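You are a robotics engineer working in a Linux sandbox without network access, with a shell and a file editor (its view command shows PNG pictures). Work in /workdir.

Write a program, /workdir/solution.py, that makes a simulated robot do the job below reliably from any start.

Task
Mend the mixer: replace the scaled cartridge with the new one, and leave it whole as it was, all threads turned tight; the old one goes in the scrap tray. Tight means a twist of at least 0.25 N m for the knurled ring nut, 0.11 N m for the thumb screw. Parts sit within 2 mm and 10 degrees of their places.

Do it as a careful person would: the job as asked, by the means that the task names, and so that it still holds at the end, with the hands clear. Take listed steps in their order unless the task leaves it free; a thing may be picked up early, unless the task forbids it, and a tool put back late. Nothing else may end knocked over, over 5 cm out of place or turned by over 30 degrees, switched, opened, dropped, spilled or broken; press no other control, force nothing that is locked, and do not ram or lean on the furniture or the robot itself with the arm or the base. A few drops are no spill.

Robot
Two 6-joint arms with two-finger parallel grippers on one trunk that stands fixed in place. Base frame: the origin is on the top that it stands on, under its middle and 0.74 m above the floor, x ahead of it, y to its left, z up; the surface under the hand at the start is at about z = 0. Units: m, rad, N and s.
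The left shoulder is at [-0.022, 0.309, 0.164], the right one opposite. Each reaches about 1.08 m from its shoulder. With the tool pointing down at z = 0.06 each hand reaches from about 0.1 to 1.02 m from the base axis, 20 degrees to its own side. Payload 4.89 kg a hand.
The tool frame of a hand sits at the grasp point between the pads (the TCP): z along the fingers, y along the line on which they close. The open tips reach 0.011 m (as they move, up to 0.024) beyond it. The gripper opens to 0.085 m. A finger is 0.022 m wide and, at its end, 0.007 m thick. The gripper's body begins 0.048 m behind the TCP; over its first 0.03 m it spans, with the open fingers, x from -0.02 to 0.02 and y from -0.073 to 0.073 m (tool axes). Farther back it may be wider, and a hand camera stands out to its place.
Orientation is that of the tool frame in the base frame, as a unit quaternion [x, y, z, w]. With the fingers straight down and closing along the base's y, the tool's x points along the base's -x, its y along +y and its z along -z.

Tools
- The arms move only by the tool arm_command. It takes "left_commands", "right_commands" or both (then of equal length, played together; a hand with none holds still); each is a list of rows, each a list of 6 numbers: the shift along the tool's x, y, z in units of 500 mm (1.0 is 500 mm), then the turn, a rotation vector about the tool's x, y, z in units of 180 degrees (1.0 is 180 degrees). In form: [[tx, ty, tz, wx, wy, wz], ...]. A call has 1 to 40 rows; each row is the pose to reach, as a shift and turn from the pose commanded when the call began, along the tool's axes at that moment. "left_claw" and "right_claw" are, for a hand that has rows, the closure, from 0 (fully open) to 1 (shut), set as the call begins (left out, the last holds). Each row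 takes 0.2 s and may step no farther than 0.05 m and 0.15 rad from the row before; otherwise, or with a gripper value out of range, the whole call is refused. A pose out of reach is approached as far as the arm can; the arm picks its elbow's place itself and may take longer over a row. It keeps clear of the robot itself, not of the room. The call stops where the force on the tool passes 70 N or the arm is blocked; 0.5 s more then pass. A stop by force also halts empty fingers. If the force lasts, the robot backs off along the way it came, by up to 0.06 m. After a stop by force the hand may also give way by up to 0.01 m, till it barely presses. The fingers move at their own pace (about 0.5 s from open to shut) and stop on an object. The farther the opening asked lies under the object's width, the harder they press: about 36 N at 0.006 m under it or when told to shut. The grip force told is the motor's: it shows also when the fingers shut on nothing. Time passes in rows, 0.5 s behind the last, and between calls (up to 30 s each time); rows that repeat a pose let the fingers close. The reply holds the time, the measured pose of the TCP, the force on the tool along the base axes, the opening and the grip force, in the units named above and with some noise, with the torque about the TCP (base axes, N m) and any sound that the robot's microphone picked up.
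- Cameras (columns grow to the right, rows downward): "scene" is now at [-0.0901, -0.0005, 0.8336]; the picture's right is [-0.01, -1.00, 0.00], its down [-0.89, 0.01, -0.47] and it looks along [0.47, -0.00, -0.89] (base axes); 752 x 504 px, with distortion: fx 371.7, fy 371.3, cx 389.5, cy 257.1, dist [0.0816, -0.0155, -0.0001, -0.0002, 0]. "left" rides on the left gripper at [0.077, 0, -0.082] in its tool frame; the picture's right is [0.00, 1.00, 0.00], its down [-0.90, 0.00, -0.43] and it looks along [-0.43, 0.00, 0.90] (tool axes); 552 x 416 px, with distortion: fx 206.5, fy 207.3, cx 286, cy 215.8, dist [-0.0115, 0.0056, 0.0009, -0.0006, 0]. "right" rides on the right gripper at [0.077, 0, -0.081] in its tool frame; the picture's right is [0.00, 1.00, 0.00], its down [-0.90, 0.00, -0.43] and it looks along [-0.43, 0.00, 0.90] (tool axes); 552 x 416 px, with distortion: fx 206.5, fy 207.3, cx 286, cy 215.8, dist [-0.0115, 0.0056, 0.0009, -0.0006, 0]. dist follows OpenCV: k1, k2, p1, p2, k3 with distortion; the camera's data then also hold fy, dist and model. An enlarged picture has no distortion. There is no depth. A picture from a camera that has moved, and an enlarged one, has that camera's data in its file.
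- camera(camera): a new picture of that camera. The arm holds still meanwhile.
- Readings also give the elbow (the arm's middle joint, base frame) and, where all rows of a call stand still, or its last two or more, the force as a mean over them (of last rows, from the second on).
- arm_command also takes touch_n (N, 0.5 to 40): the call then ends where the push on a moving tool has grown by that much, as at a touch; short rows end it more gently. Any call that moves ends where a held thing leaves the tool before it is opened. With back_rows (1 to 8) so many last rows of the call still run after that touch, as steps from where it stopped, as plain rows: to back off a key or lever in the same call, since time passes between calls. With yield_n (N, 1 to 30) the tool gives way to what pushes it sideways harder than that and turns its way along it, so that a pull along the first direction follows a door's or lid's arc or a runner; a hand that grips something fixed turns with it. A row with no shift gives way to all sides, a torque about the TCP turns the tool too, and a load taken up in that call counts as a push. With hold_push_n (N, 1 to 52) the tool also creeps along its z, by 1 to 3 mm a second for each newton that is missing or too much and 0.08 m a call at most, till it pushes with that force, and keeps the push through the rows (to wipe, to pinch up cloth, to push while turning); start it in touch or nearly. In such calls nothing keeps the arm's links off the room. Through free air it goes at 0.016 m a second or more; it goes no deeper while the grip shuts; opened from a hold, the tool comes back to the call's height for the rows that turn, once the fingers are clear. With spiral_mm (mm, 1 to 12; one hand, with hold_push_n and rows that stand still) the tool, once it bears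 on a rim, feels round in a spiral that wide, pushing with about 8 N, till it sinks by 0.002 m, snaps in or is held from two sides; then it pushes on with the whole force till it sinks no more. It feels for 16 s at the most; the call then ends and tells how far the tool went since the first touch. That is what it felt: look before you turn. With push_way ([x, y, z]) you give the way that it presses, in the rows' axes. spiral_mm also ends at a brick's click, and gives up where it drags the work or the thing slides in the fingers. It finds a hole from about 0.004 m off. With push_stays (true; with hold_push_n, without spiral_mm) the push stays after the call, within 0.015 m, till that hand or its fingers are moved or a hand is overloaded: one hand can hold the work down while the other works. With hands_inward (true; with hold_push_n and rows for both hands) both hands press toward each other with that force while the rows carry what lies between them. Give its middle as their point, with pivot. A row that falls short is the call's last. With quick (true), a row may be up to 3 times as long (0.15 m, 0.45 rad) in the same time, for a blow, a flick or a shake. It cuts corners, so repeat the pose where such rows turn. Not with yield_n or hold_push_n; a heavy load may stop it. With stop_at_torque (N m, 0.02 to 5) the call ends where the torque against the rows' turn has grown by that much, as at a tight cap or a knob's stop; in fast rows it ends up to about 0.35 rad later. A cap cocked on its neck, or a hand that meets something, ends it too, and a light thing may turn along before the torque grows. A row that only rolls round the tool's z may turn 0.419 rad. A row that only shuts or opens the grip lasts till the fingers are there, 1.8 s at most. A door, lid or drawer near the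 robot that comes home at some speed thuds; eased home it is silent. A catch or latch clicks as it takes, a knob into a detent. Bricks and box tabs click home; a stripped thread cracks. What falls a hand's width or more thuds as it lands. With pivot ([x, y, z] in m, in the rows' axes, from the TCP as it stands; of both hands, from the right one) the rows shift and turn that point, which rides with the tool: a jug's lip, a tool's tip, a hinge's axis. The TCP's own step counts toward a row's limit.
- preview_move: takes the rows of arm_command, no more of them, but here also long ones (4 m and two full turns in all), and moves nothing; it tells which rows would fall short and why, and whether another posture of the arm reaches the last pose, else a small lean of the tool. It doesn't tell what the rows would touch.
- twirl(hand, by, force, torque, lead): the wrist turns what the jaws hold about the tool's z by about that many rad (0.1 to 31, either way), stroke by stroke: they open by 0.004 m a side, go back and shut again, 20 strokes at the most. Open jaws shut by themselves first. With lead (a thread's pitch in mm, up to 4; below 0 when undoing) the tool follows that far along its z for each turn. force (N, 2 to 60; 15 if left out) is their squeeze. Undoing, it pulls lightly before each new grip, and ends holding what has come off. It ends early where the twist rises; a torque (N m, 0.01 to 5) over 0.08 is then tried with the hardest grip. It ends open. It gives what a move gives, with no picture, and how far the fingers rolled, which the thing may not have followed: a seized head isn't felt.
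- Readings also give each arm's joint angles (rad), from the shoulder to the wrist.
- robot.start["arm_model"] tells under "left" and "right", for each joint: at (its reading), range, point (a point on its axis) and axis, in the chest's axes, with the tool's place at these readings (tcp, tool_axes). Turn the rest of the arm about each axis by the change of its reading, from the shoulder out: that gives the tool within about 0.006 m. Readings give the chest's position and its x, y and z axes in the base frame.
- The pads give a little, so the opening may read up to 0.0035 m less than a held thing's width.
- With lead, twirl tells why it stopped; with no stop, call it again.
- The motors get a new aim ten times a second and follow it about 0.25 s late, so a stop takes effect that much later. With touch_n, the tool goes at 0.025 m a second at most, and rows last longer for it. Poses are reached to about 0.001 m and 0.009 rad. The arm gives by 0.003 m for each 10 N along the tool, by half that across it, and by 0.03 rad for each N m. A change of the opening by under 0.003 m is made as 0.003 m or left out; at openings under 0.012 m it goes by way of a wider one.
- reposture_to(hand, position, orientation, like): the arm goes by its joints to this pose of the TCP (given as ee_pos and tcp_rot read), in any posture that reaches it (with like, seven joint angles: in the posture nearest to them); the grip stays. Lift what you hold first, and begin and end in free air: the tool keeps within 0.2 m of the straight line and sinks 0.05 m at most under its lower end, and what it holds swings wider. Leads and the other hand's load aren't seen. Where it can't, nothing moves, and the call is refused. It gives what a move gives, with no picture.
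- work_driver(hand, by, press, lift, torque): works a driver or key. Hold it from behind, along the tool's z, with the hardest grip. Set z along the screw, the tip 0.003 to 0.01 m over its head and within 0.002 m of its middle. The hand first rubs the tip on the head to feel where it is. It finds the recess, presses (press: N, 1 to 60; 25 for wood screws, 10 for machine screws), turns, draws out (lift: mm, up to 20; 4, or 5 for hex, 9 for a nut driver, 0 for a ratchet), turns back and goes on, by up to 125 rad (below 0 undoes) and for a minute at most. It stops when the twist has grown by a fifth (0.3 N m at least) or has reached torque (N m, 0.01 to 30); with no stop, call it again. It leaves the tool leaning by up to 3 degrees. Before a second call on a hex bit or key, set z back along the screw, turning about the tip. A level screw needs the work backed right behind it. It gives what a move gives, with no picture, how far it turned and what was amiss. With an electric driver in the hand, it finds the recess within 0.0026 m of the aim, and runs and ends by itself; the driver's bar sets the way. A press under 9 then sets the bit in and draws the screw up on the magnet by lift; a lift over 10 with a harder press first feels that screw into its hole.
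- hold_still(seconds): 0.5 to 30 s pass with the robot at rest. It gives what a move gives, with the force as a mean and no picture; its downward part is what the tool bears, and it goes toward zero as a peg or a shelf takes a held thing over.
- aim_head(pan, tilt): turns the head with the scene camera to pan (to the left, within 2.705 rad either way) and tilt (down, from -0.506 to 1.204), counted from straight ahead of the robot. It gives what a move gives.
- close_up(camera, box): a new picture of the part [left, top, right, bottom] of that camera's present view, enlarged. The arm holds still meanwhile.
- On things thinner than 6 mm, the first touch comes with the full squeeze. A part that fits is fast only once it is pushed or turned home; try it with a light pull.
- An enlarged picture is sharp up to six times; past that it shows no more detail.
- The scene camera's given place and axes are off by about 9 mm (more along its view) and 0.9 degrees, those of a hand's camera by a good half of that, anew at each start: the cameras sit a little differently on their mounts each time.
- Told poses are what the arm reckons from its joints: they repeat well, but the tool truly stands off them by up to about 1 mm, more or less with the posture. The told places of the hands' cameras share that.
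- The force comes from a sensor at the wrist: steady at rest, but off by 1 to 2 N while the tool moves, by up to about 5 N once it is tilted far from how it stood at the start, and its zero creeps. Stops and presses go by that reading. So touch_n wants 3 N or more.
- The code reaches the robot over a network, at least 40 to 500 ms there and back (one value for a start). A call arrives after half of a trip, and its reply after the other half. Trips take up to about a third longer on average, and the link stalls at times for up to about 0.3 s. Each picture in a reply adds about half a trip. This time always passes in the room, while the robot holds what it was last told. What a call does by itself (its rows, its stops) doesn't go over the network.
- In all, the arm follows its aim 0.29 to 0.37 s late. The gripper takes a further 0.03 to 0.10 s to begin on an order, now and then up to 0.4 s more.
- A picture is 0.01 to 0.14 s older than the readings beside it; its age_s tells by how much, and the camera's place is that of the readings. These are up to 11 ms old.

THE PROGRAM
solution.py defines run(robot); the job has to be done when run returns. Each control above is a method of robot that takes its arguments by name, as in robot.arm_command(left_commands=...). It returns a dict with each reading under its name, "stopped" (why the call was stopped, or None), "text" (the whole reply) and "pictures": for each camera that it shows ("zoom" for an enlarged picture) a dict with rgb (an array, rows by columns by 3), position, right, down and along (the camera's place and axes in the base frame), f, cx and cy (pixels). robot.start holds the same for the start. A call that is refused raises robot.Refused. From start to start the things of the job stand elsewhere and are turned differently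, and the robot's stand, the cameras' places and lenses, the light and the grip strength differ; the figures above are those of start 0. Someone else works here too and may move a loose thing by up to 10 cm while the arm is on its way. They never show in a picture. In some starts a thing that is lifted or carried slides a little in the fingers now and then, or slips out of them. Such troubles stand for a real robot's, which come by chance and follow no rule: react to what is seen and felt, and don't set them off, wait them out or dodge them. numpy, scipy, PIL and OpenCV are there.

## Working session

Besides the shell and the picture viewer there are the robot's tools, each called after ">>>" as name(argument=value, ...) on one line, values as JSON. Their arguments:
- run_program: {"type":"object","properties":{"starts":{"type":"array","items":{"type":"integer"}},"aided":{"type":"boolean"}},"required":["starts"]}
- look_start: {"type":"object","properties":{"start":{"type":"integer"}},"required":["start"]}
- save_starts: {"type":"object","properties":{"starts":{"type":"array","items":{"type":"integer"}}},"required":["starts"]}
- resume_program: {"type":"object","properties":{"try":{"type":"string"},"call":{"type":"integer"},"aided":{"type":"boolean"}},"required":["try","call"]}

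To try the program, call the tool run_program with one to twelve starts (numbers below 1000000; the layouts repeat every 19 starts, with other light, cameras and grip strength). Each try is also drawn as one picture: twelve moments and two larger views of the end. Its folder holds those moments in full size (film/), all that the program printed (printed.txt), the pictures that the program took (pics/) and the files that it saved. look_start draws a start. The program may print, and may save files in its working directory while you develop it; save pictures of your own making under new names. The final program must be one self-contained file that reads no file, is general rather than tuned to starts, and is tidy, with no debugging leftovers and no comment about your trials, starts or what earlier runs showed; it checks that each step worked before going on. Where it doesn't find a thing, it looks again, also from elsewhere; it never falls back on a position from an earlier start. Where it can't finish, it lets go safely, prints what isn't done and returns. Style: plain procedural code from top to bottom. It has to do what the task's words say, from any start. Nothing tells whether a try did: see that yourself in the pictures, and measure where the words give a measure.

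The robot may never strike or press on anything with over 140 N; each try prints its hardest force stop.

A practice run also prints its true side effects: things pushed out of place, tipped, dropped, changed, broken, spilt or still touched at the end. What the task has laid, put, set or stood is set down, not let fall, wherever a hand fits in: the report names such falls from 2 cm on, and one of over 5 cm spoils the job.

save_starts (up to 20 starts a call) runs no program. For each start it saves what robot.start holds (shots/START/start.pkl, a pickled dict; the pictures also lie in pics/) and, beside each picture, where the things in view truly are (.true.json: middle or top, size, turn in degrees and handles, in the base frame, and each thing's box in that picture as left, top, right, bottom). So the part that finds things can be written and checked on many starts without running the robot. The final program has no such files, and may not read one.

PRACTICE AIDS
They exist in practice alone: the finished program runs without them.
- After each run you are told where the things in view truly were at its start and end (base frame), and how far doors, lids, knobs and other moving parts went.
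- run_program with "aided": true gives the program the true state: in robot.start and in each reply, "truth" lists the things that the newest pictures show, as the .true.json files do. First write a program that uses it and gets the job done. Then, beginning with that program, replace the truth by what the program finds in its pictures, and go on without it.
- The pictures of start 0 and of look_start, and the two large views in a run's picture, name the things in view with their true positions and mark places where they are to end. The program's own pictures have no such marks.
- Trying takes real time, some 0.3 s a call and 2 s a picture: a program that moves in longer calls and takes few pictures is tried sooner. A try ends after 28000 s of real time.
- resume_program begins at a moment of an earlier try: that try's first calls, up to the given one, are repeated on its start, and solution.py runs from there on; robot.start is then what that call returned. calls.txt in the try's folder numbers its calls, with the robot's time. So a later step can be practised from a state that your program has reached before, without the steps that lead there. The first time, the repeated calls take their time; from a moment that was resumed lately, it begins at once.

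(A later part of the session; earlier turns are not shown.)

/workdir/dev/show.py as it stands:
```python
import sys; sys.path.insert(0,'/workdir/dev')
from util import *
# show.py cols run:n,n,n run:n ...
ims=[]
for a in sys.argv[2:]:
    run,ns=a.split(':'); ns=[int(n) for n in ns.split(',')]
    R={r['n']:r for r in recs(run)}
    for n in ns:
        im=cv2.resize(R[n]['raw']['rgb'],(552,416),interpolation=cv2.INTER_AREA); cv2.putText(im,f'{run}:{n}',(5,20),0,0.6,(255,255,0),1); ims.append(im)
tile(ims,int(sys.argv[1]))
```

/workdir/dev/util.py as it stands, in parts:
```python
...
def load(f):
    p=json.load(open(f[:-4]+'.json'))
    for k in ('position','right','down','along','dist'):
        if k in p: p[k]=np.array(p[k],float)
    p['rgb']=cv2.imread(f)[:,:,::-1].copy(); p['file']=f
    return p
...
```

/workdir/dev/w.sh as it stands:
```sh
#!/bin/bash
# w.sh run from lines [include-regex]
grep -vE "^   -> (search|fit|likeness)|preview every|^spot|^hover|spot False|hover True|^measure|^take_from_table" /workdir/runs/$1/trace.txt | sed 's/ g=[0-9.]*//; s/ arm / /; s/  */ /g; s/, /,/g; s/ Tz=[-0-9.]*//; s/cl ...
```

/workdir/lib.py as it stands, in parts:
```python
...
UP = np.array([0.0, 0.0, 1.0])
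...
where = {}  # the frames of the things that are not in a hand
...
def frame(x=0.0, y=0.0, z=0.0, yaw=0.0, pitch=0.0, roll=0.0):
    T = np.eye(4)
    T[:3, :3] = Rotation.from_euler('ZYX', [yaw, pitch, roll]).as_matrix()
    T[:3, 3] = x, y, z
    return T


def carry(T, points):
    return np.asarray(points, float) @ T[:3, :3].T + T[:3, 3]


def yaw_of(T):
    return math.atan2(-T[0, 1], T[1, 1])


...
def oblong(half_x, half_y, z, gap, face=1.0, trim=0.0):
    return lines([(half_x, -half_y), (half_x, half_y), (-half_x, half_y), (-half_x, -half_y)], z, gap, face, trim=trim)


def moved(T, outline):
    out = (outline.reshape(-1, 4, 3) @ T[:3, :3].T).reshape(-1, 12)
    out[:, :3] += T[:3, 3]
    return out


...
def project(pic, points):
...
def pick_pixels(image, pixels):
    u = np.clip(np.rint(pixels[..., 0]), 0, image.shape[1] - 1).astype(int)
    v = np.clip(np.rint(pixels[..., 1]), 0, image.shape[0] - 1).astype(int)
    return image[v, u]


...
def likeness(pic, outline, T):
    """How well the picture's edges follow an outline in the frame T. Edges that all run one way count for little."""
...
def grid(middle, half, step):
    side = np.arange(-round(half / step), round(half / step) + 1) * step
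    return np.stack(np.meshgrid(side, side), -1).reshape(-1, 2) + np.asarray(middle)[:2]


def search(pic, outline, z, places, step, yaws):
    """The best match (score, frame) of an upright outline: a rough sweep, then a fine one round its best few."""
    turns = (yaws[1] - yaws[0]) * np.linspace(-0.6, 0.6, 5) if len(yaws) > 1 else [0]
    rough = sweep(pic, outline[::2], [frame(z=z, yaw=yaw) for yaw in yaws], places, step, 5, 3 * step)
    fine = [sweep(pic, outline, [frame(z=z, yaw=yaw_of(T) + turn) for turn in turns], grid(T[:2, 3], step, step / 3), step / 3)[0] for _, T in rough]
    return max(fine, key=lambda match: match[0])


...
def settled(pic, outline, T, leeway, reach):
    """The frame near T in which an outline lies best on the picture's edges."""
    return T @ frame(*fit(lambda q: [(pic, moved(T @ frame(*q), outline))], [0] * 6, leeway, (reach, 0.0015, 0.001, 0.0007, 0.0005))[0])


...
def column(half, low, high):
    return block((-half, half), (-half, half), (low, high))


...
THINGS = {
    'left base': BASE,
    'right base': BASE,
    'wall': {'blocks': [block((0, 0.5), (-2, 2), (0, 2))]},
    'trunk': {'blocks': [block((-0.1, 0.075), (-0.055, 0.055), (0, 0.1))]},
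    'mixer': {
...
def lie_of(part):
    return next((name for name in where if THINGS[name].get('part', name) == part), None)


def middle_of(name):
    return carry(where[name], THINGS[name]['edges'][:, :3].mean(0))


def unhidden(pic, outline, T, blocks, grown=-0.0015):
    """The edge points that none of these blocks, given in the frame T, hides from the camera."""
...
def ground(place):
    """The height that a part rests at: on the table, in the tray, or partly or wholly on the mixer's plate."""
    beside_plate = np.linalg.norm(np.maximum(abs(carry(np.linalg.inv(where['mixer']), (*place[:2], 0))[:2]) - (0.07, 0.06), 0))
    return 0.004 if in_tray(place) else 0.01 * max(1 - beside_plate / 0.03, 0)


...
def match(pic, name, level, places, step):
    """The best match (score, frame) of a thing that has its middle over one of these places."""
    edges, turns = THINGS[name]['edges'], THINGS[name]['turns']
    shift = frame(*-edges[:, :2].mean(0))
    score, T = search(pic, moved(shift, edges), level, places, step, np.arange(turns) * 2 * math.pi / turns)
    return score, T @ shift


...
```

```bash
cd /workdir && dev/w.sh 049_start157 'STEP put the old' 50 | grep -vE "preview"; echo; dev/w.sh 049_start158 'STEP fit the new' 60 | grep -vE "preview"
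```

```text
STEP put the old cartridge in the scrap tray
take_from_mixer old cartridge
 #130 t=288.4 n=25 c0.412 p=[ 195.3 -180.3 228.2] y=-154.5 F=[-0.6,0.8,-0.9] w=0.0503 
 #131 t=291.3 T4 n=11 p=[ 195.9 -179.6 188.2] y=-154.0 F=[-0.7,0.1,-1.1] w=0.0503 
 #132 t=292.8 n=2 c1.0 p=[ 195.9 -179.6 188.3] y=-154.0 F=[-0.7,0.5,-0.6] w=0.0261 
 #133 t=294.3 T40 n=4 p=[ 196. -179.8 200.3] y=-154.0 F=[0.2,0.2,-1.7] w=0.0261 
 #134 t=296.0 n=5 p=[ 195.9 -179.4 250. ] y=-154.0 F=[-0.8,0.4,-2.1] w=0.0261 
 #135 camera scene scaled cartridge:[ 195 -179 215]y-90t0
 -> spot True scrap tray <[213.4 108. 0. ] yaw 90.0 tilt 0.0>
 -> spot True new cartridge <[ 221.4 -316. 0. ] yaw -0.0 tilt 0.0>
 #137 t=300.4 n=11 p=[230.9 19.8 247.1] y=-78.7 F=[-0.7,-0.6,-1.4] w=0.0261 
DROP old cartridge <[231.2 19.5 169.8] yaw 164.7 tilt 0.6> []
 #138 t=301.7 n=3 c0.6 p=[223.8 74.6 187.4] y=-56.5 F=[-0.6,0.0,-0.4] w=0.0343 heard: thud
 #139 t=302.9 n=2 c0.455 p=[223.8 74.5 187.4] y=-56.1 F=[-0.6,-0.4,-1.1] w=0.0464 
 #140 t=304.2 n=3 p=[223.5 74.9 217.7] y=-56.1 F=[-0.3,0.5,-0.9] w=0.0464 
seek old cartridge
 #141 t=308.3 n=17 p=[-74.3 270.3 599.2] y=-90.3 F=[0.1,-0.1,-1.0] w=0.0464 
 #142 t=309.8 n=2 c0.0 p=[-74.3 270.3 599.2] y=-90.3 F=[-0.3,0.3,-0.9] w=0.085 
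 #143 camera scene scaled cartridge:[368 -41 17]y49t90
 -> spot True old cartridge lying <[376.3 -50. 0. ] yaw -43.0 tilt 0.0>
 #145 t=317.8 n=24 c0.0 p=[371.7 -43.5 158.3] y=-142.6 F=[0.0,0.6,0.1] w=0.085 
 #146 t=319.1 n=3 p=[371.7 -46.4 160.3] y=-142.6 F=[-0.3,0.1,-1.2] w=0.085 
 #147 close_up left scaled cartridge:[368 -41 17]y49t90
 -> measure True old cartridge askew <[375.3 -45.5 3.2] yaw -42.7 tilt 0.0>
 -> seek True 
 -> take_from_table False 
align_camera right
 #148 t=337.4 n=24 p=[-72.6 272.2 599.6] y=-90.3 F=[-0.5,-0.3,-0.8] w=0.085 
 #149 t=341.1 Rn=15 Rc0.0 p=[ 195.5 -180.1 340. ] y=168.7 F=[-1.2,-0.1,1.0] w=0.085 
 #150 camera right 
 #151 t=343.4 Rn=6 p=[ 195.7 -178.8 275. ] y=168.7 F=[-0.5,0.0,1.4] w=0.085 
 #152 close_up right 
 #153 t=347.4 Rn=16 p=[ 195.6 -180.1 274.6] y=77.4 F=[-1.1,0.3,0.7] w=0.085 
 #154 close_up right 
 #155 t=351.5 Rn=16 p=[ 195.6 -180.1 275.3] y=-14.2 F=[-0.2,0.0,0.4] w=0.085 
 #156 close_up right 
 #157 t=355.6 Rn=16 p=[ 195.7 -180.1 274.9] y=-106.3 F=[-0.5,0.2,1.3] w=0.085 
 #158 close_up right 
 -> align_camera <[ 194.5 -180. 0. ] yaw 89.6 tilt 0.0> 
 -> take_from_table False 
shove left old cartridge
 #159 t=366.1 Rn=24 p=[ -54.5 -244.6 529. ] y=67.2 F=[-0.4,-0.1,0.7] w=0.085 
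 #160 t=368.0 Rn=6 p=[ -74.1 -269.7 599.7] y=90.0 F=[-0.6,0.0,0.5] w=0.085 
 #162 t=374.2 n=27 c1.0 p=[365.2 -45.1 98.9] y=-127.3 l=30 F=[-0.8,-1.0,-1.1] w=0.0 
 #163 t=375.5 n=3 p=[366.9 -47.2 100.7] y=-127.8 l=30 F=[-0.8,-0.6,-1.6] w=0.0 
 #164 t=379.8 T5 n=18 p=[387.7 -20. 40.4] y=-127.2 l=29 F=[-1.1,-1.0,-1.2] w=0.0 
 #165 t=384.5 T12 n=20 p=[338.7 -82.6 40.3] y=-127.7 l=30 F=[-0.4,0.2,-1.6] w=0.0 
 #166 t=387.8 n=13 p=[366.9 -47.1 100.8] y=-127.7 l=30 F=[-0.9,-0.9,-1.5] w=0.0 
 -> shove True 
seek old cartridge

STEP fit the new cartridge
 #166 t=359.4 n=26 c0.412 p=[385. -11.4 121.8] y=179.5 F=[0.5,-0.6,0.5] w=0.0504 
 #167 close_up left new cartridge:[408 -14 42]y-66t0
 -> measure True new cartridge <[409.7 -13.5 1. ] yaw 113.1 tilt 0.3>
 #169 t=364.2 n=6 c0.412 p=[409.9 -13.2 123.2] y=-165.5 F=[-0.5,-0.7,0.1] w=0.0504 
 #170 close_up left new cartridge:[408 -14 42]y-66t0
 -> measure True new cartridge <[409.8 -13.5 0.1] yaw 110.3 tilt 0.0>
 #172 t=368.7 n=6 c0.412 p=[410. -13.1 123.2] y=-150.5 F=[-0.4,-0.7,-0.4] w=0.0504 
 #173 close_up left new cartridge:[408 -14 42]y-66t0
 -> measure True new cartridge <[409.7 -13.4 0. ] yaw -157.5 tilt 0.0>
 #175 t=374.8 T4 n=12 p=[409.4 -14. 77.4] y=-150.5 F=[0.0,-0.9,0.7] w=0.0504 
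 #176 t=376.7 n=2 c1.0 p=[409.4 -14. 77.6] y=-150.5 F=[-0.4,-0.7,0.6] w=0.026 
 #177 t=377.7 n=1 p=[409.5 -13.9 90. ] y=-150.5 F=[-0.1,-0.8,-0.3] w=0.026 
DROP new cartridge <[410. -13.7 12.4] yaw -157.5 tilt 0.0> [('take_from_table','left','new cartridge')]
 #178 t=379.2 n=1 c0.6 p=[409.6 -13.7 102.4] y=-150.5 F=[0.3,-0.6,-0.4] w=0.0343 
 SETBACK in take_from_table the new cartridge slipped out of the fingers
 #179 t=380.6 n=2 c0.455 p=[409.6 -13.7 102.3] y=-150.5 F=[0.0,-0.7,-0.7] w=0.0463 
 #180 t=381.9 n=3 p=[409.3 -13.4 132.6] y=-150.5 F=[0.2,-1.3,-0.1] w=0.0463 
seek new cartridge
 #181 t=387.3 n=23 p=[-74. 270.3 599.4] y=-89.7 F=[0.2,-1.2,0.5] w=0.0463 
 #182 t=388.8 n=2 c0.0 p=[-74. 270.2 599.4] y=-89.7 F=[0.3,-1.5,0.3] w=0.0853 
 #183 camera scene new cartridge:[408 -14 42]y-68t0
 -> spot True new cartridge lying <[430.2 -11.4 0. ] yaw 174.0 tilt 0.0>
 #185 t=396.6 n=24 c0.0 p=[433.6 -15.3 159.4] y=-154.6 F=[-0.1,-0.8,0.1] w=0.0853 
 #186 t=397.9 n=3 p=[435.3 -12.2 159.3] y=-154.6 F=[-0.2,-1.2,-0.1] w=0.0853 
 #187 close_up left new cartridge:[408 -14 42]y-68t0
 -> measure True new cartridge <[409.1 -13.3 0.1] yaw -157.3 tilt 0.0>
 -> seek True 
 #189 t=402.4 n=5 c0.412 p=[409.3 -13.2 122.6] y=-154.6 F=[0.2,-1.1,0.9] w=0.0504 
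 #190 close_up left new cartridge:[408 -14 42]y-68t0
 -> measure True new cartridge <[408.9 -13.3 0.1] yaw -158.7 tilt 0.0>
 #192 t=408.0 T4 n=12 p=[409.3 -13.3 77.9] y=-154.6 F=[0.6,-1.1,0.8] w=0.0504 
 #193 t=410.0 n=2 c1.0 p=[409.3 -13.4 78.4] y=-154.6 F=[-0.1,-1.1,0.5] w=0.026 
 #194 t=411.1 n=2 p=[408.8 -13.2 103.1] y=-154.6 F=[0.3,-0.5,-0.6] w=0.026 
 -> take_from_table True 
slide_on left new cartridge
 #195 t=417.3 n=26 p=[332. -63.2 271.6] y=18.9 F=[0.5,-0.5,-0.1] w=0.026 
 #196 t=420.6 n=13 p=[295.1 -79.6 259.5] y=94.1 F=[-0.1,-0.3,-0.6] w=0.026 
 #197 close_up left new cartridge:[295 -79 223]y-180t1
 -> measure_in_hand None <[-0.1 -0.1 78.3] yaw 3.3 tilt 0.1> world <[295.3 -79.8 181.2] yaw 90.7 tilt 0.2>
 #198 t=429.3 T4 n=40 p=[295.2 -79.7 197.2] y=93.6 F=[0.3,-1.7,-0.1] w=0.026 row 38: TOUCH 
 #199 t=431.3 hold_push_n=8 push_way=[0.0027381654291624615,0.002914047588115962,0.9999920053564112] n=6 p=[295.5 -80.1 193.5] y=93.6 F=[-0.1,-0.8,7.9] w=0.026 
 #200 t=433.2 hold_push_n=8 push_way=[0.004195185030844303,0.0015449633296058343,0.9999900067055005] n=6 p=[295.5 -79.8 193.5] y=93.6 F=[-0.2,-2.0,7.9] w=0.026 
 #201 t=450.3 hold_push_n=8 push_way=[-8.794125524149853e-05,0.0028261121570790715,0.9999960026702164] spiral_mm=4 n=2 p=[295.8 -80.5 193.1] y=91.9 F=[-2.1,-6.3,6.5] w=0.
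 #202 t=452.3 hold_push_n=8 push_way=[0.022573381487747422,0.0032116274512156585,0.9997400301565018] n=6 p=[295.8 -80.5 193.1] y=91.9 F=[-1.1,-6.2,6.5] w=0.026 
 #203 t=457.0 hold_push_n=6 push_way=[0.022573381487747422,0.0032116274512156585,0.9997400301565018] n=20 p=[295.4 -80.2 193.1] y=92.1 l=-2 F=[-1.3,-3.8,7.2] w=0.0255 
 #204 t=458.9 hold_push_n=8 push_way=[0.030995135391278093,0.0062262193012798325,0.9995001429591137] n=6 p=[295.8 -80. 192.5] y=91.9 l=-2 F=[-1.2,-3.0,7.4] w=0.0255 
 #205 t=464.1 hold_push_n=8 push_way=[0.033782135616400005,0.00905735525226634,0.9993881786518336] spiral_mm=4 n=2 p=[295.6 -82.1 193. ] y=92.7 l=-3 F=[-0.1,0.3,1.0] w=0.
 #206 t=466.0 hold_push_n=8 push_way=[0.04373400152504618,0.005265612209976043,0.9990293341232085] n=6 p=[295.6 -82. 193. ] y=92.7 l=-2 F=[-0.4,1.2,7.6] w=0.0255 
 #207 t=467.7 n=5 p=[295.5 -82. 250.3] y=92.7 l=-3 F=[-0.2,-0.6,-0.9] w=0.0255 
 SETBACK in slide_on the new cartridge does not go on
 #208 t=469.1 n=3 p=[295.6 -82.2 280.8] y=92.7 l=-3 F=[0.2,-1.0,-0.3] w=0.0255 
slide_on left new cartridge
 #209 t=470.8 n=5 p=[294.6 -79.5 258.4] y=93.1 F=[0.4,-0.9,-0.3] w=0.0255 
 #210 close_up left new cartridge:[294 -80 222]y177t2
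 -> measure_in_hand None <[-0.6 -0.1 78.3] yaw 4.4 tilt 0.1> world <[294.5 -79.3 180.1] yaw 88.7 tilt 0.4>
 #211 t=480.3 T4 n=40 p=[295.4 -79.5 193.3] y=94.6 F=[-0.5,-1.0,0.9] w=0.0255 row 40: TOUCH 
 #212 t=482.2 hold_push_n=8 push_way=[0.005424406830512289,0.005880441033077481,0.9999679975998199] n=6 p=[295.5 -79.6 193.2] y=94.6 F=[-0.9,-1.1,6.9] w=0.0255 
 #213 t=499.2 hold_push_n=8 push_way=[0.005424406830512289,0.005880441033077481,0.9999679975998199] spiral_mm=4 n=2 p=[295.3 -79.7 192.6] y=94.2 F=[-4.5,-2.4,7.3] w=0.025
 #214 t=501.2 hold_push_n=8 push_way=[0.004818285513381128,0.02280495332535612,0.9997283222098587] n=6 p=[295.2 -79.6 192.6] y=94.2 F=[-4.7,-2.3,9.2] w=0.0255 
```

```bash
cd /workdir && python3 dev/show.py 3 049_start158:167,170,173,187,190,197
```

```text
(no output)
```

View /workdir/m1.png

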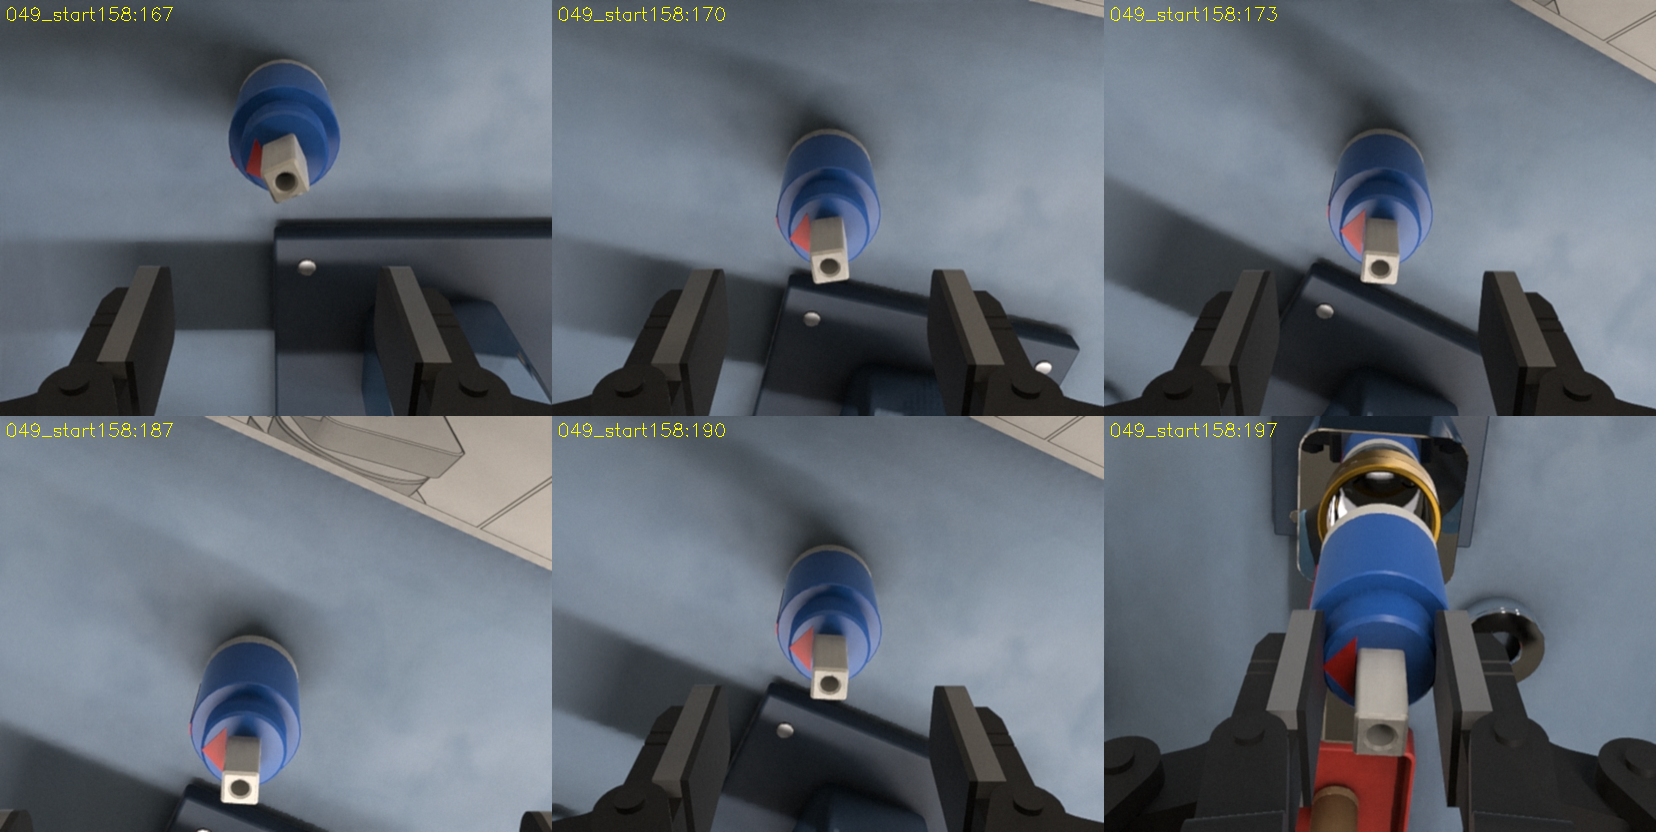

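```bash
cd /workdir && cat > dev/e40.py <<'EOF'
import sys,glob,os,pickle; sys.path.insert(0,'/workdir/dev')
from util import *
from lib import *
arrow = np.array([(x, y * (0.0125 - x), 0.062) for x in np.linspace(0.0062, 0.0105, 5) for y in np.linspace(-0.55, 0.55, 5)])
out=[]
for d in sorted(glob.glob('/workdir/runs/03[45]_*')+glob.glob('/workdir/runs/049_*')):
    run=os.path.basename(d)
    try: D=pickle.load(open(d+'/data.pkl','rb'))
    except Exception: continue
    F=[f for f in sorted(glob.glob(d+'/pics/*.png')) if not f.split('/')[-1].startswith('000')]
    if len(F)!=len(D): continue
    for r,f in zip(D,F):
        c=r['caller']
        if not c or c[0] not in('measure','measure_on_mixer') or 'new cartridge' not in c or 'seen' not in r: continue
        t={t['name']:t for t in r['truth'] or []}.get('new cartridge')
        if not t or t['tilt']>3: continue
        pic=dict(r['seen'],rgb=load(f)['rgb'])
        T=frame(*(np.array(t['centre'])-(0,0,0.042)),math.radians(t['yaw']+180))
        e=THINGS['new cartridge']['edges']
        T=search(pic,e,T[2,3],grid(T[:2,3],0.003,0.003),0.003,[yaw_of(T)])[1]; T=settled(pic,e,T,[0.003,0.003,0.0003,0.05,0.001,0.001],0.002)
        if likeness(pic,e,T)<0.38: continue
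        rgb=(cv2.GaussianBlur(pic['rgb'].astype(np.float32),(0,0),0.8)+4)/pic['table']
        row=[]
        for k in range(4):
            way=T@frame(yaw=k*math.pi/2); p=carry(way,arrow); p=p[unhidden(pic,p+0.003*UP,way,[column(0.007,0.066,0.087)])]
            row.append(pick_pixels(rgb,project(pic,p)))
        out.append((run,r['n'],row))
pickle.dump(out,open('/tmp/arrow.pkl','wb'))
print(len(out))
tr=[(np.median(row[0][:,0]/row[0][:,1]),np.median(row[0][:,0]/row[0][:,2]),len(row[0]),run,n) for run,n,row in out if len(row[0])]
print('true way, lowest r/g'); [print(x) for x in sorted(tr)[:12]]
ot=[(np.max(w[:,0]/w[:,1]),np.max(w[:,0]/w[:,2]),len(w),run,n) for run,n,row in out for w in row[1:] if len(w)]
print('other ways, highest'); [print(x) for x in sorted(ot)[-8:]]
print('visible counts',np.bincount([len(row[0]) for *_,row in out]))
EOF
python3 dev/e40.py
```

```text
108
true way, lowest r/g
(np.float64(1.7723128374934323), np.float64(2.024614509151997), 25, '049_start153', 193)
(np.float64(1.8159568858294164), np.float64(2.0634630846179416), 21, '049_start153', 190)
(np.float64(1.8380332626512697), np.float64(2.0960624118573743), 25, '049_start158', 23)
(np.float64(1.8576579924323091), np.float64(2.1263866794103565), 25, '049_start158', 173)
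(np.float64(1.9203349542410422), np.float64(2.2073351288638294), 25, '049_start153', 196)
(np.float64(1.922747986709222), np.float64(2.2051422824436058), 25, '034_start120', 23)
(np.float64(1.9246520735499295), np.float64(2.1949884212291306), 25, '049_start158', 190)
(np.float64(1.9533857952776115), np.float64(2.2666557725471463), 23, '049_start158', 187)
(np.float64(2.025871596429791), np.float64(2.3031962188216575), 25, '034_start120', 136)
(np.float64(2.0483004808235643), np.float64(2.3324980566935647), 25, '034_start120', 133)
(np.float64(2.092554127354008), np.float64(2.4278141426945816), 20, '049_start158', 170)
(np.float64(2.116115651225529), np.float64(2.464010930983809), 25, '035_start134', 216)
other ways, highest
(np.float64(1.0010829571734303), np.float64(0.8735478837207067), 20, '034_start121', 23)
(np.float64(1.0019860698970642), np.float64(0.876198588045789), 21, '035_start129', 23)
(np.float64(1.0034762312631427), np.float64(0.8963079833116245), 22, '049_start158', 173)
(np.float64(1.0069487483176667), np.float64(0.8590776000497503), 25, '049_start156', 167)
(np.float64(1.0121110189231852), np.float64(0.9075954865210665), 22, '049_start158', 23)
(np.float64(1.0250430073065482), np.float64(0.9550164147906723), 25, '035_start129', 23)
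(np.float64(1.0259896984036985), np.float64(0.9568632009840708), 25, '049_start148', 23)
(np.float64(1.0382214189738155), np.float64(0.9343619969594481), 25, '034_start121', 23)
visible counts [16  0  0  1  0  0  1  9  1  3  0  3  4  0  1  0  1  0  1  1  1  2  0  2
  0 61]
```

```bash
cd /workdir && python3 dev/show.py 3 049_start151:116,85 049_start147:313,325 049_start157:147,143; dev/w.sh 049_start157 '#166 t' 50 | grep -vE "preview"
```

```text
 #166 t=387.8 n=13 p=[366.9 -47.1 100.8] y=-127.7 l=30 F=[-0.9,-0.9,-1.5] w=0.0 
 -> shove True 
seek old cartridge
 #167 t=393.9 n=27 p=[-72.5 267.1 602.6] y=-89.8 F=[-0.5,-0.2,-0.9] w=0.0 
 #168 t=395.2 n=3 p=[-74.9 269.8 600.5] y=-89.8 F=[-0.3,-0.4,-0.8] w=0.0 
 #169 t=396.9 n=2 c0.0 p=[-74.9 269.7 600.4] y=-89.8 F=[-0.2,-0.6,-0.5] w=0.085 
 #170 camera scene scaled cartridge:[ 337 -104 17]y85t90
 -> spot True old cartridge lying <[ 347.9 -106.4 0. ] yaw -4.0 tilt 0.0>
 #172 t=405.5 n=26 c0.0 p=[ 340.6 -106.3 159.1] y=-153.2 F=[-0.4,0.2,-0.9] w=0.085 
 #173 close_up left scaled cartridge:[ 337 -104 17]y85t90
 -> measure True old cartridge lying <[ 345.5 -105.1 0. ] yaw -5.6 tilt 0.0>
 -> seek True 
 #175 t=414.1 n=24 c0.359 p=[ 345.3 -105. 75.2] y=-5.7 F=[-0.5,-0.3,-0.4] w=0.0542 
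 #176 close_up left scaled cartridge:[ 337 -104 17]y85t90
 -> measure True old cartridge lying <[ 345. -105.1 0.1] yaw -5.8 tilt 0.0>
 #178 t=419.9 T4 n=12 p=[ 345.2 -105. 30.2] y=-5.7 F=[-0.5,0.2,-0.1] w=0.0542 
 #179 t=421.8 n=2 c1.0 p=[ 345.1 -105. 30.6] y=-5.7 F=[-0.3,0.0,0.0] w=0.0343 
 #180 t=422.9 n=2 p=[ 345.3 -105.1 55.5] y=-5.7 F=[-0.4,0.0,-1.0] w=0.0343 
 -> take_from_table True 
 #181 camera scene scaled cartridge:[ 337 -104 42]y85t90
 -> spot True scrap tray <[213.4 108. 0. ] yaw 90.0 tilt 0.0>
 -> spot True new cartridge <[ 221.4 -316. 0. ] yaw -0.0 tilt 0.0>
 #182 t=425.9 n=3 p=[ 345. -104.8 85.5] y=-5.7 F=[-0.7,0.4,-1.9] w=0.0343 
 #183 camera scene scaled cartridge:[ 337 -104 72]y85t90
 -> spot True scrap tray <[213.4 108. 0. ] yaw 90.0 tilt 0.0>
 -> spot True new cartridge <[ 221.4 -316. 0. ] yaw -0.0 tilt 0.0>
 #184 t=428.8 n=3 p=[ 345.3 -104.8 115.1] y=-5.7 F=[-0.6,-0.3,-1.8] w=0.0343 
 #185 camera scene scaled cartridge:[ 337 -104 102]y85t90
 -> spot True scrap tray <[213.4 108. 0. ] yaw 90.0 tilt 0.0>
 -> spot True new cartridge <[ 221.4 -316. 0. ] yaw -0.0 tilt 0.0>
STEP get the hands clear
free_place left
 -> free_place <[380. 380. 0.] yaw -72.6 tilt 0.0> 
set_down left
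 #188 t=436.8 n=23 p=[381.1 380. 77.4] y=-72.6 F=[-0.6,0.9,-1.3] w=0.0343 
 #189 close_up left scaled cartridge:[378 387 64]y16t90
 -> measure_in_hand None <[ 0.4 -0. 30.5] yaw 0.1 tilt 0.3> world <[380.9 380.4 46.9] yaw -72.7 tilt 0.4>
 #190 t=441.0 T4 n=18 p=[380.5 379.2 30.5] y=-72.8 F=[-0.9,0.2,-0.5] w=0.0343 row 15: TOUCH 
 #191 t=442.3 n=2 c0.359 p=[380.5 379.3 30.5] y=-72.8 F=[-1.0,0.2,-0.9] w=0.0554 
 #192 t=443.8 n=4 p=[379.9 379.1 76.1] y=-72.8 F=[-0.1,-0.6,-2.1] w=0.0554 
 #193 t=449.1 n=23 p=[-72.1 269.1 600.8] y=-89.6 F=[-0.4,0.0,-1.5] w=0.0554 
 #194 t=450.4 n=2 c0.0 p=[-72.2 269.1 600.7] y=-89.6 F=[-0.1,0.3,-1.6] w=0.085 
```

View /workdir/m1.png

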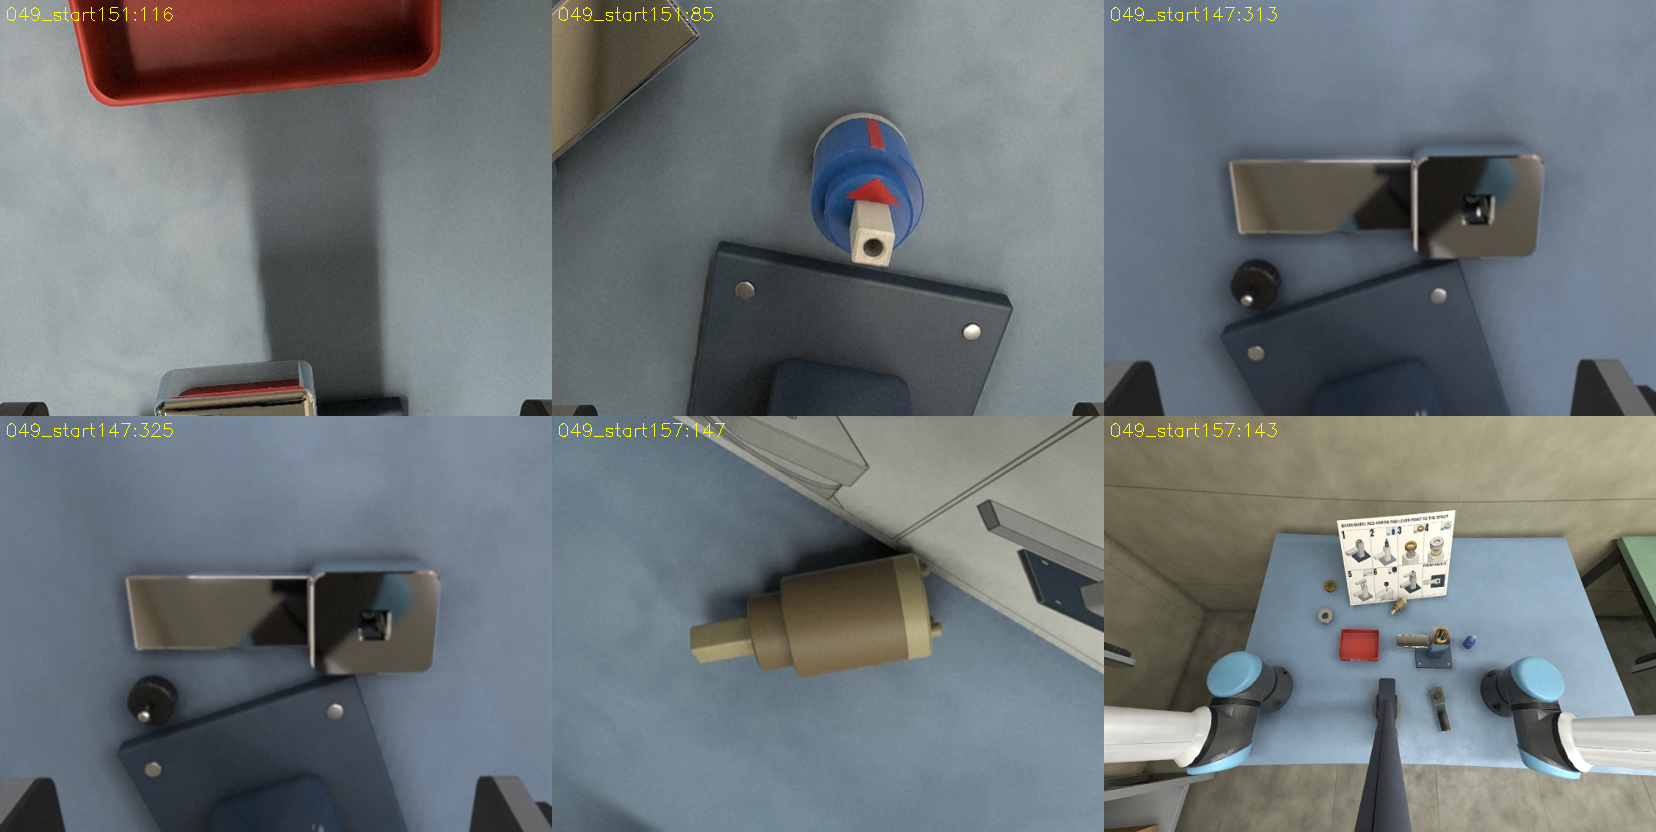

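```bash
cd /workdir && for n in 313 325 338; do grep -A32 "#$n close_up" runs/049_start147/trace.txt | grep -E "likeness|-> measure" | head -6 | cut -c1-100 | tr '\n' ' '; echo; done; cat > dev/e41.py <<'EOF'
import sys,glob,os,pickle; sys.path.insert(0,'/workdir/dev')
from util import *
import lib; from lib import *
cases=[]
for d in sorted(glob.glob('/workdir/runs/03[0-5]_*')+glob.glob('/workdir/runs/049_*')):
    run=os.path.basename(d)
    try: D=pickle.load(open(d+'/data.pkl','rb'))
    except Exception: continue
    F=[f for f in sorted(glob.glob(d+'/pics/*.png')) if not f.split('/')[-1].startswith('000')]
    if len(F)!=len(D): continue
    k=0
    for r,f in zip(D,F):
        c=r['caller']
        if not c or c[0]!='measure' or 'lever' not in c or 'seen' not in r: continue
        t={t['name']:t for t in r['truth'] or []}.get('mixer lever')
        if not t: continue
        k+=1
        if k>8 or (t['tilt']<3 and k>1): continue
        cases.append((run,r['n'],dict(r['seen'],rgb=load(f)['rgb']),{k:v for k,v in r['where'].items() if 'askew' not in k},t))
pickle.dump(cases,open('/tmp/levers.pkl','wb')); print(len(cases), [round(c[4]['tilt']) for c in cases])
EOF
python3 dev/e41.py
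```

```text
   -> likeness 0.6007     -> likeness 0.6151     -> likeness 0.5529     -> likeness 0.0870     -> likeness 0.2625     -> measure True lever upside down <[ 179.2 -177.5    0. ] yaw 161.5 tilt 0.0> 
   -> likeness 0.6488     -> likeness 0.6010     -> likeness 0.5418     -> likeness 0.0707     -> likeness 0.2951     -> measure True lever <[ 170.4 -174.7   -0. ] yaw -20.1 tilt 0.0> 
   -> likeness 0.6158     -> likeness 0.5895     -> likeness 0.5400     -> likeness -0.0246     -> likeness 0.2872     -> measure True lever <[ 170.2 -174.8   -0. ] yaw -20.0 tilt 0.0> 
66 [0, 90, 90, 90, 90, 89, 0, 90, 90, 90, 90, 89, 90, 90, 0, 0, 0, 0, 0, 0, 0, 0, 0, 0, 0, 0, 0, 0, 0, 0, 180, 180, 180, 180, 172, 172, 180, 180, 180, 0, 180, 180, 180, 180, 180, 180, 180, 180, 180, 180, 180, 180, 180, 180, 180, 180, 0, 0, 0, 0, 0, 174, 174, 173, 173, 0]
```

```bash
cd /workdir && cat > dev/e42.py <<'EOF'
import sys,glob,os,pickle; sys.path.insert(0,'/workdir/dev')
from util import *
import lib; from lib import *
cases=pickle.load(open('/tmp/levers.pkl','rb'))
HOLE=oblong(0.006, 0.006, 0, 0.001, -1, 0.0015)
ims=[]
sel=[c for c in cases if c[4]['tilt']>150][::2]+[c for c in cases if c[4]['tilt']<30][::3]
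for run,n,pic,W,t in sel:
    where.clear(); where.update(W)
    th=lie_of('lever')
    if not th: continue
    middle=middle_of(th); level=ground(middle); del where[th]
    leeway = [0.003, 0.003, 0.004, 0.3, 0.1, 0.1] if level else [0.003, 0.003, 0.0003, 0.3, 0.001, 0.001]
    row=[]
    for name in ('lever','lever upside down','lever on its screw'):
        e=THINGS[name]['edges']; T=match(pic,name,level,grid(middle,0.027,0.003),0.003)[1]; T=settled(pic,e,T,leeway,0.002)
        row.append(likeness(pic,e,T))
        if name!='lever':
            h=moved(THINGS[name]['rest'],HOLE); row.append(likeness(pic,h,T)); row.append(likeness(pic,h,settled(pic,h,T,[0.001,0.001,1e-4,1e-3,1e-3,1e-3],0.002)))
    print(run,n,round(t['tilt']),f'level {level:.3f}',np.round(row,2),flush=True)
EOF
python3 dev/e42.py
```

```text
035_start132 68 180 level 0.000 [0.61 0.69 0.61 0.66 0.43 0.28 0.62]
035_start132 278 180 level 0.000 [0.63 0.66 0.72 0.73 0.48 0.54 0.76]
035_start133 66 172 level 0.010 [0.64 0.81 0.83 0.86 0.58 0.74 0.73]
035_start133 324 180 level 0.000 [ 0.28  0.56  0.78  0.78  0.32 -0.21 -0.21]
035_start133 340 180 level 0.000 [ 0.38  0.54  0.77  0.74  0.33 -0.24 -0.22]
049_start147 313 180 level 0.000 [0.58 0.59 0.49 0.5  0.55 0.58 0.57]
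049_start147 338 180 level 0.000 [0.62 0.6  0.55 0.46 0.55 0.58 0.54]
049_start147 363 180 level 0.000 [0.61 0.59 0.49 0.56 0.55 0.53 0.54]
049_start147 387 180 level 0.000 [0.57 0.6  0.49 0.55 0.52 0.54 0.54]
049_start148 256 180 level 0.000 [0.68 0.66 0.57 0.61 0.25 0.39 0.41]
049_start148 263 180 level 0.000 [0.58 0.54 0.53 0.61 0.39 0.46 0.47]
049_start148 280 180 level 0.000 [0.57 0.62 0.59 0.54 0.33 0.4  0.48]
049_start148 287 180 level 0.000 [0.54 0.6  0.41 0.42 0.3  0.38 0.42]
049_start155 270 174 level 0.000 [0.45 0.43 0.78 0.81 0.69 0.82 0.82]
049_start155 287 173 level 0.000 [0.46 0.46 0.79 0.75 0.64 0.75 0.74]Traceback (most recent call last):
  File "/workdir/dev/e42.py", line 10, in <module>
    th=lie_of('lever')
  File "/workdir/lib.py", line 409, in lie_of
    return next((name for name in where if THINGS[name].get('part', name) == part), None)
  File "/workdir/lib.py", line 409, in <genexpr>
    return next((name for name in where if THINGS[name].get('part', name) == part), None)
                                           ~~~~~~^^^^^^
KeyError: 'lever fake'
```

```bash
cd /workdir && sed -i 's/where.clear(); where.update(W)/where.clear(); where.update({k:v for k,v in W.items() if k in THINGS})/; s/^sel=.*/sel=[c for c in cases if c[4]["tilt"]<30][::2]/' dev/e42.py && python3 dev/e42.py
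```

```text
034_start111 210 0 level 0.000 [ 0.78  0.43 -0.09 -0.09  0.45  0.8   0.8 ]
034_start113 248 0 level 0.000 [ 0.76  0.38 -0.12 -0.1   0.29  0.07  0.29]
034_start115 206 0 level 0.000 [0.74 0.47 0.3  0.28 0.44 0.87 0.87]
034_start117 202 0 level 0.000 [ 0.75  0.41 -0.17 -0.04  0.32  0.67  0.67]
034_start119 196 0 level 0.000 [ 0.71  0.36 -0.06 -0.12  0.41 -0.04  0.07]
034_start121 209 0 level 0.000 [ 0.59  0.31 -0.14 -0.17  0.28  0.04  0.15]
035_start123 280 0 level 0.000 [0.79 0.37 0.24 0.33 0.36 0.64 0.65]
035_start126 311 0 level 0.000 [0.72 0.4  0.12 0.3  0.39 0.85 0.81]
035_start134 292 0 level 0.000 [ 0.77  0.32 -0.09  0.36  0.42  0.82  0.78]
049_start150 231 0 level 0.000 [ 0.65  0.47 -0.15 -0.11  0.37  0.69  0.67]
049_start153 287 0 level 0.000 [ 0.72  0.4  -0.09 -0.04  0.42  0.82  0.83]
049_start156 257 0 level 0.000 [ 0.75  0.47 -0.02  0.03  0.36  0.1   0.14]
```

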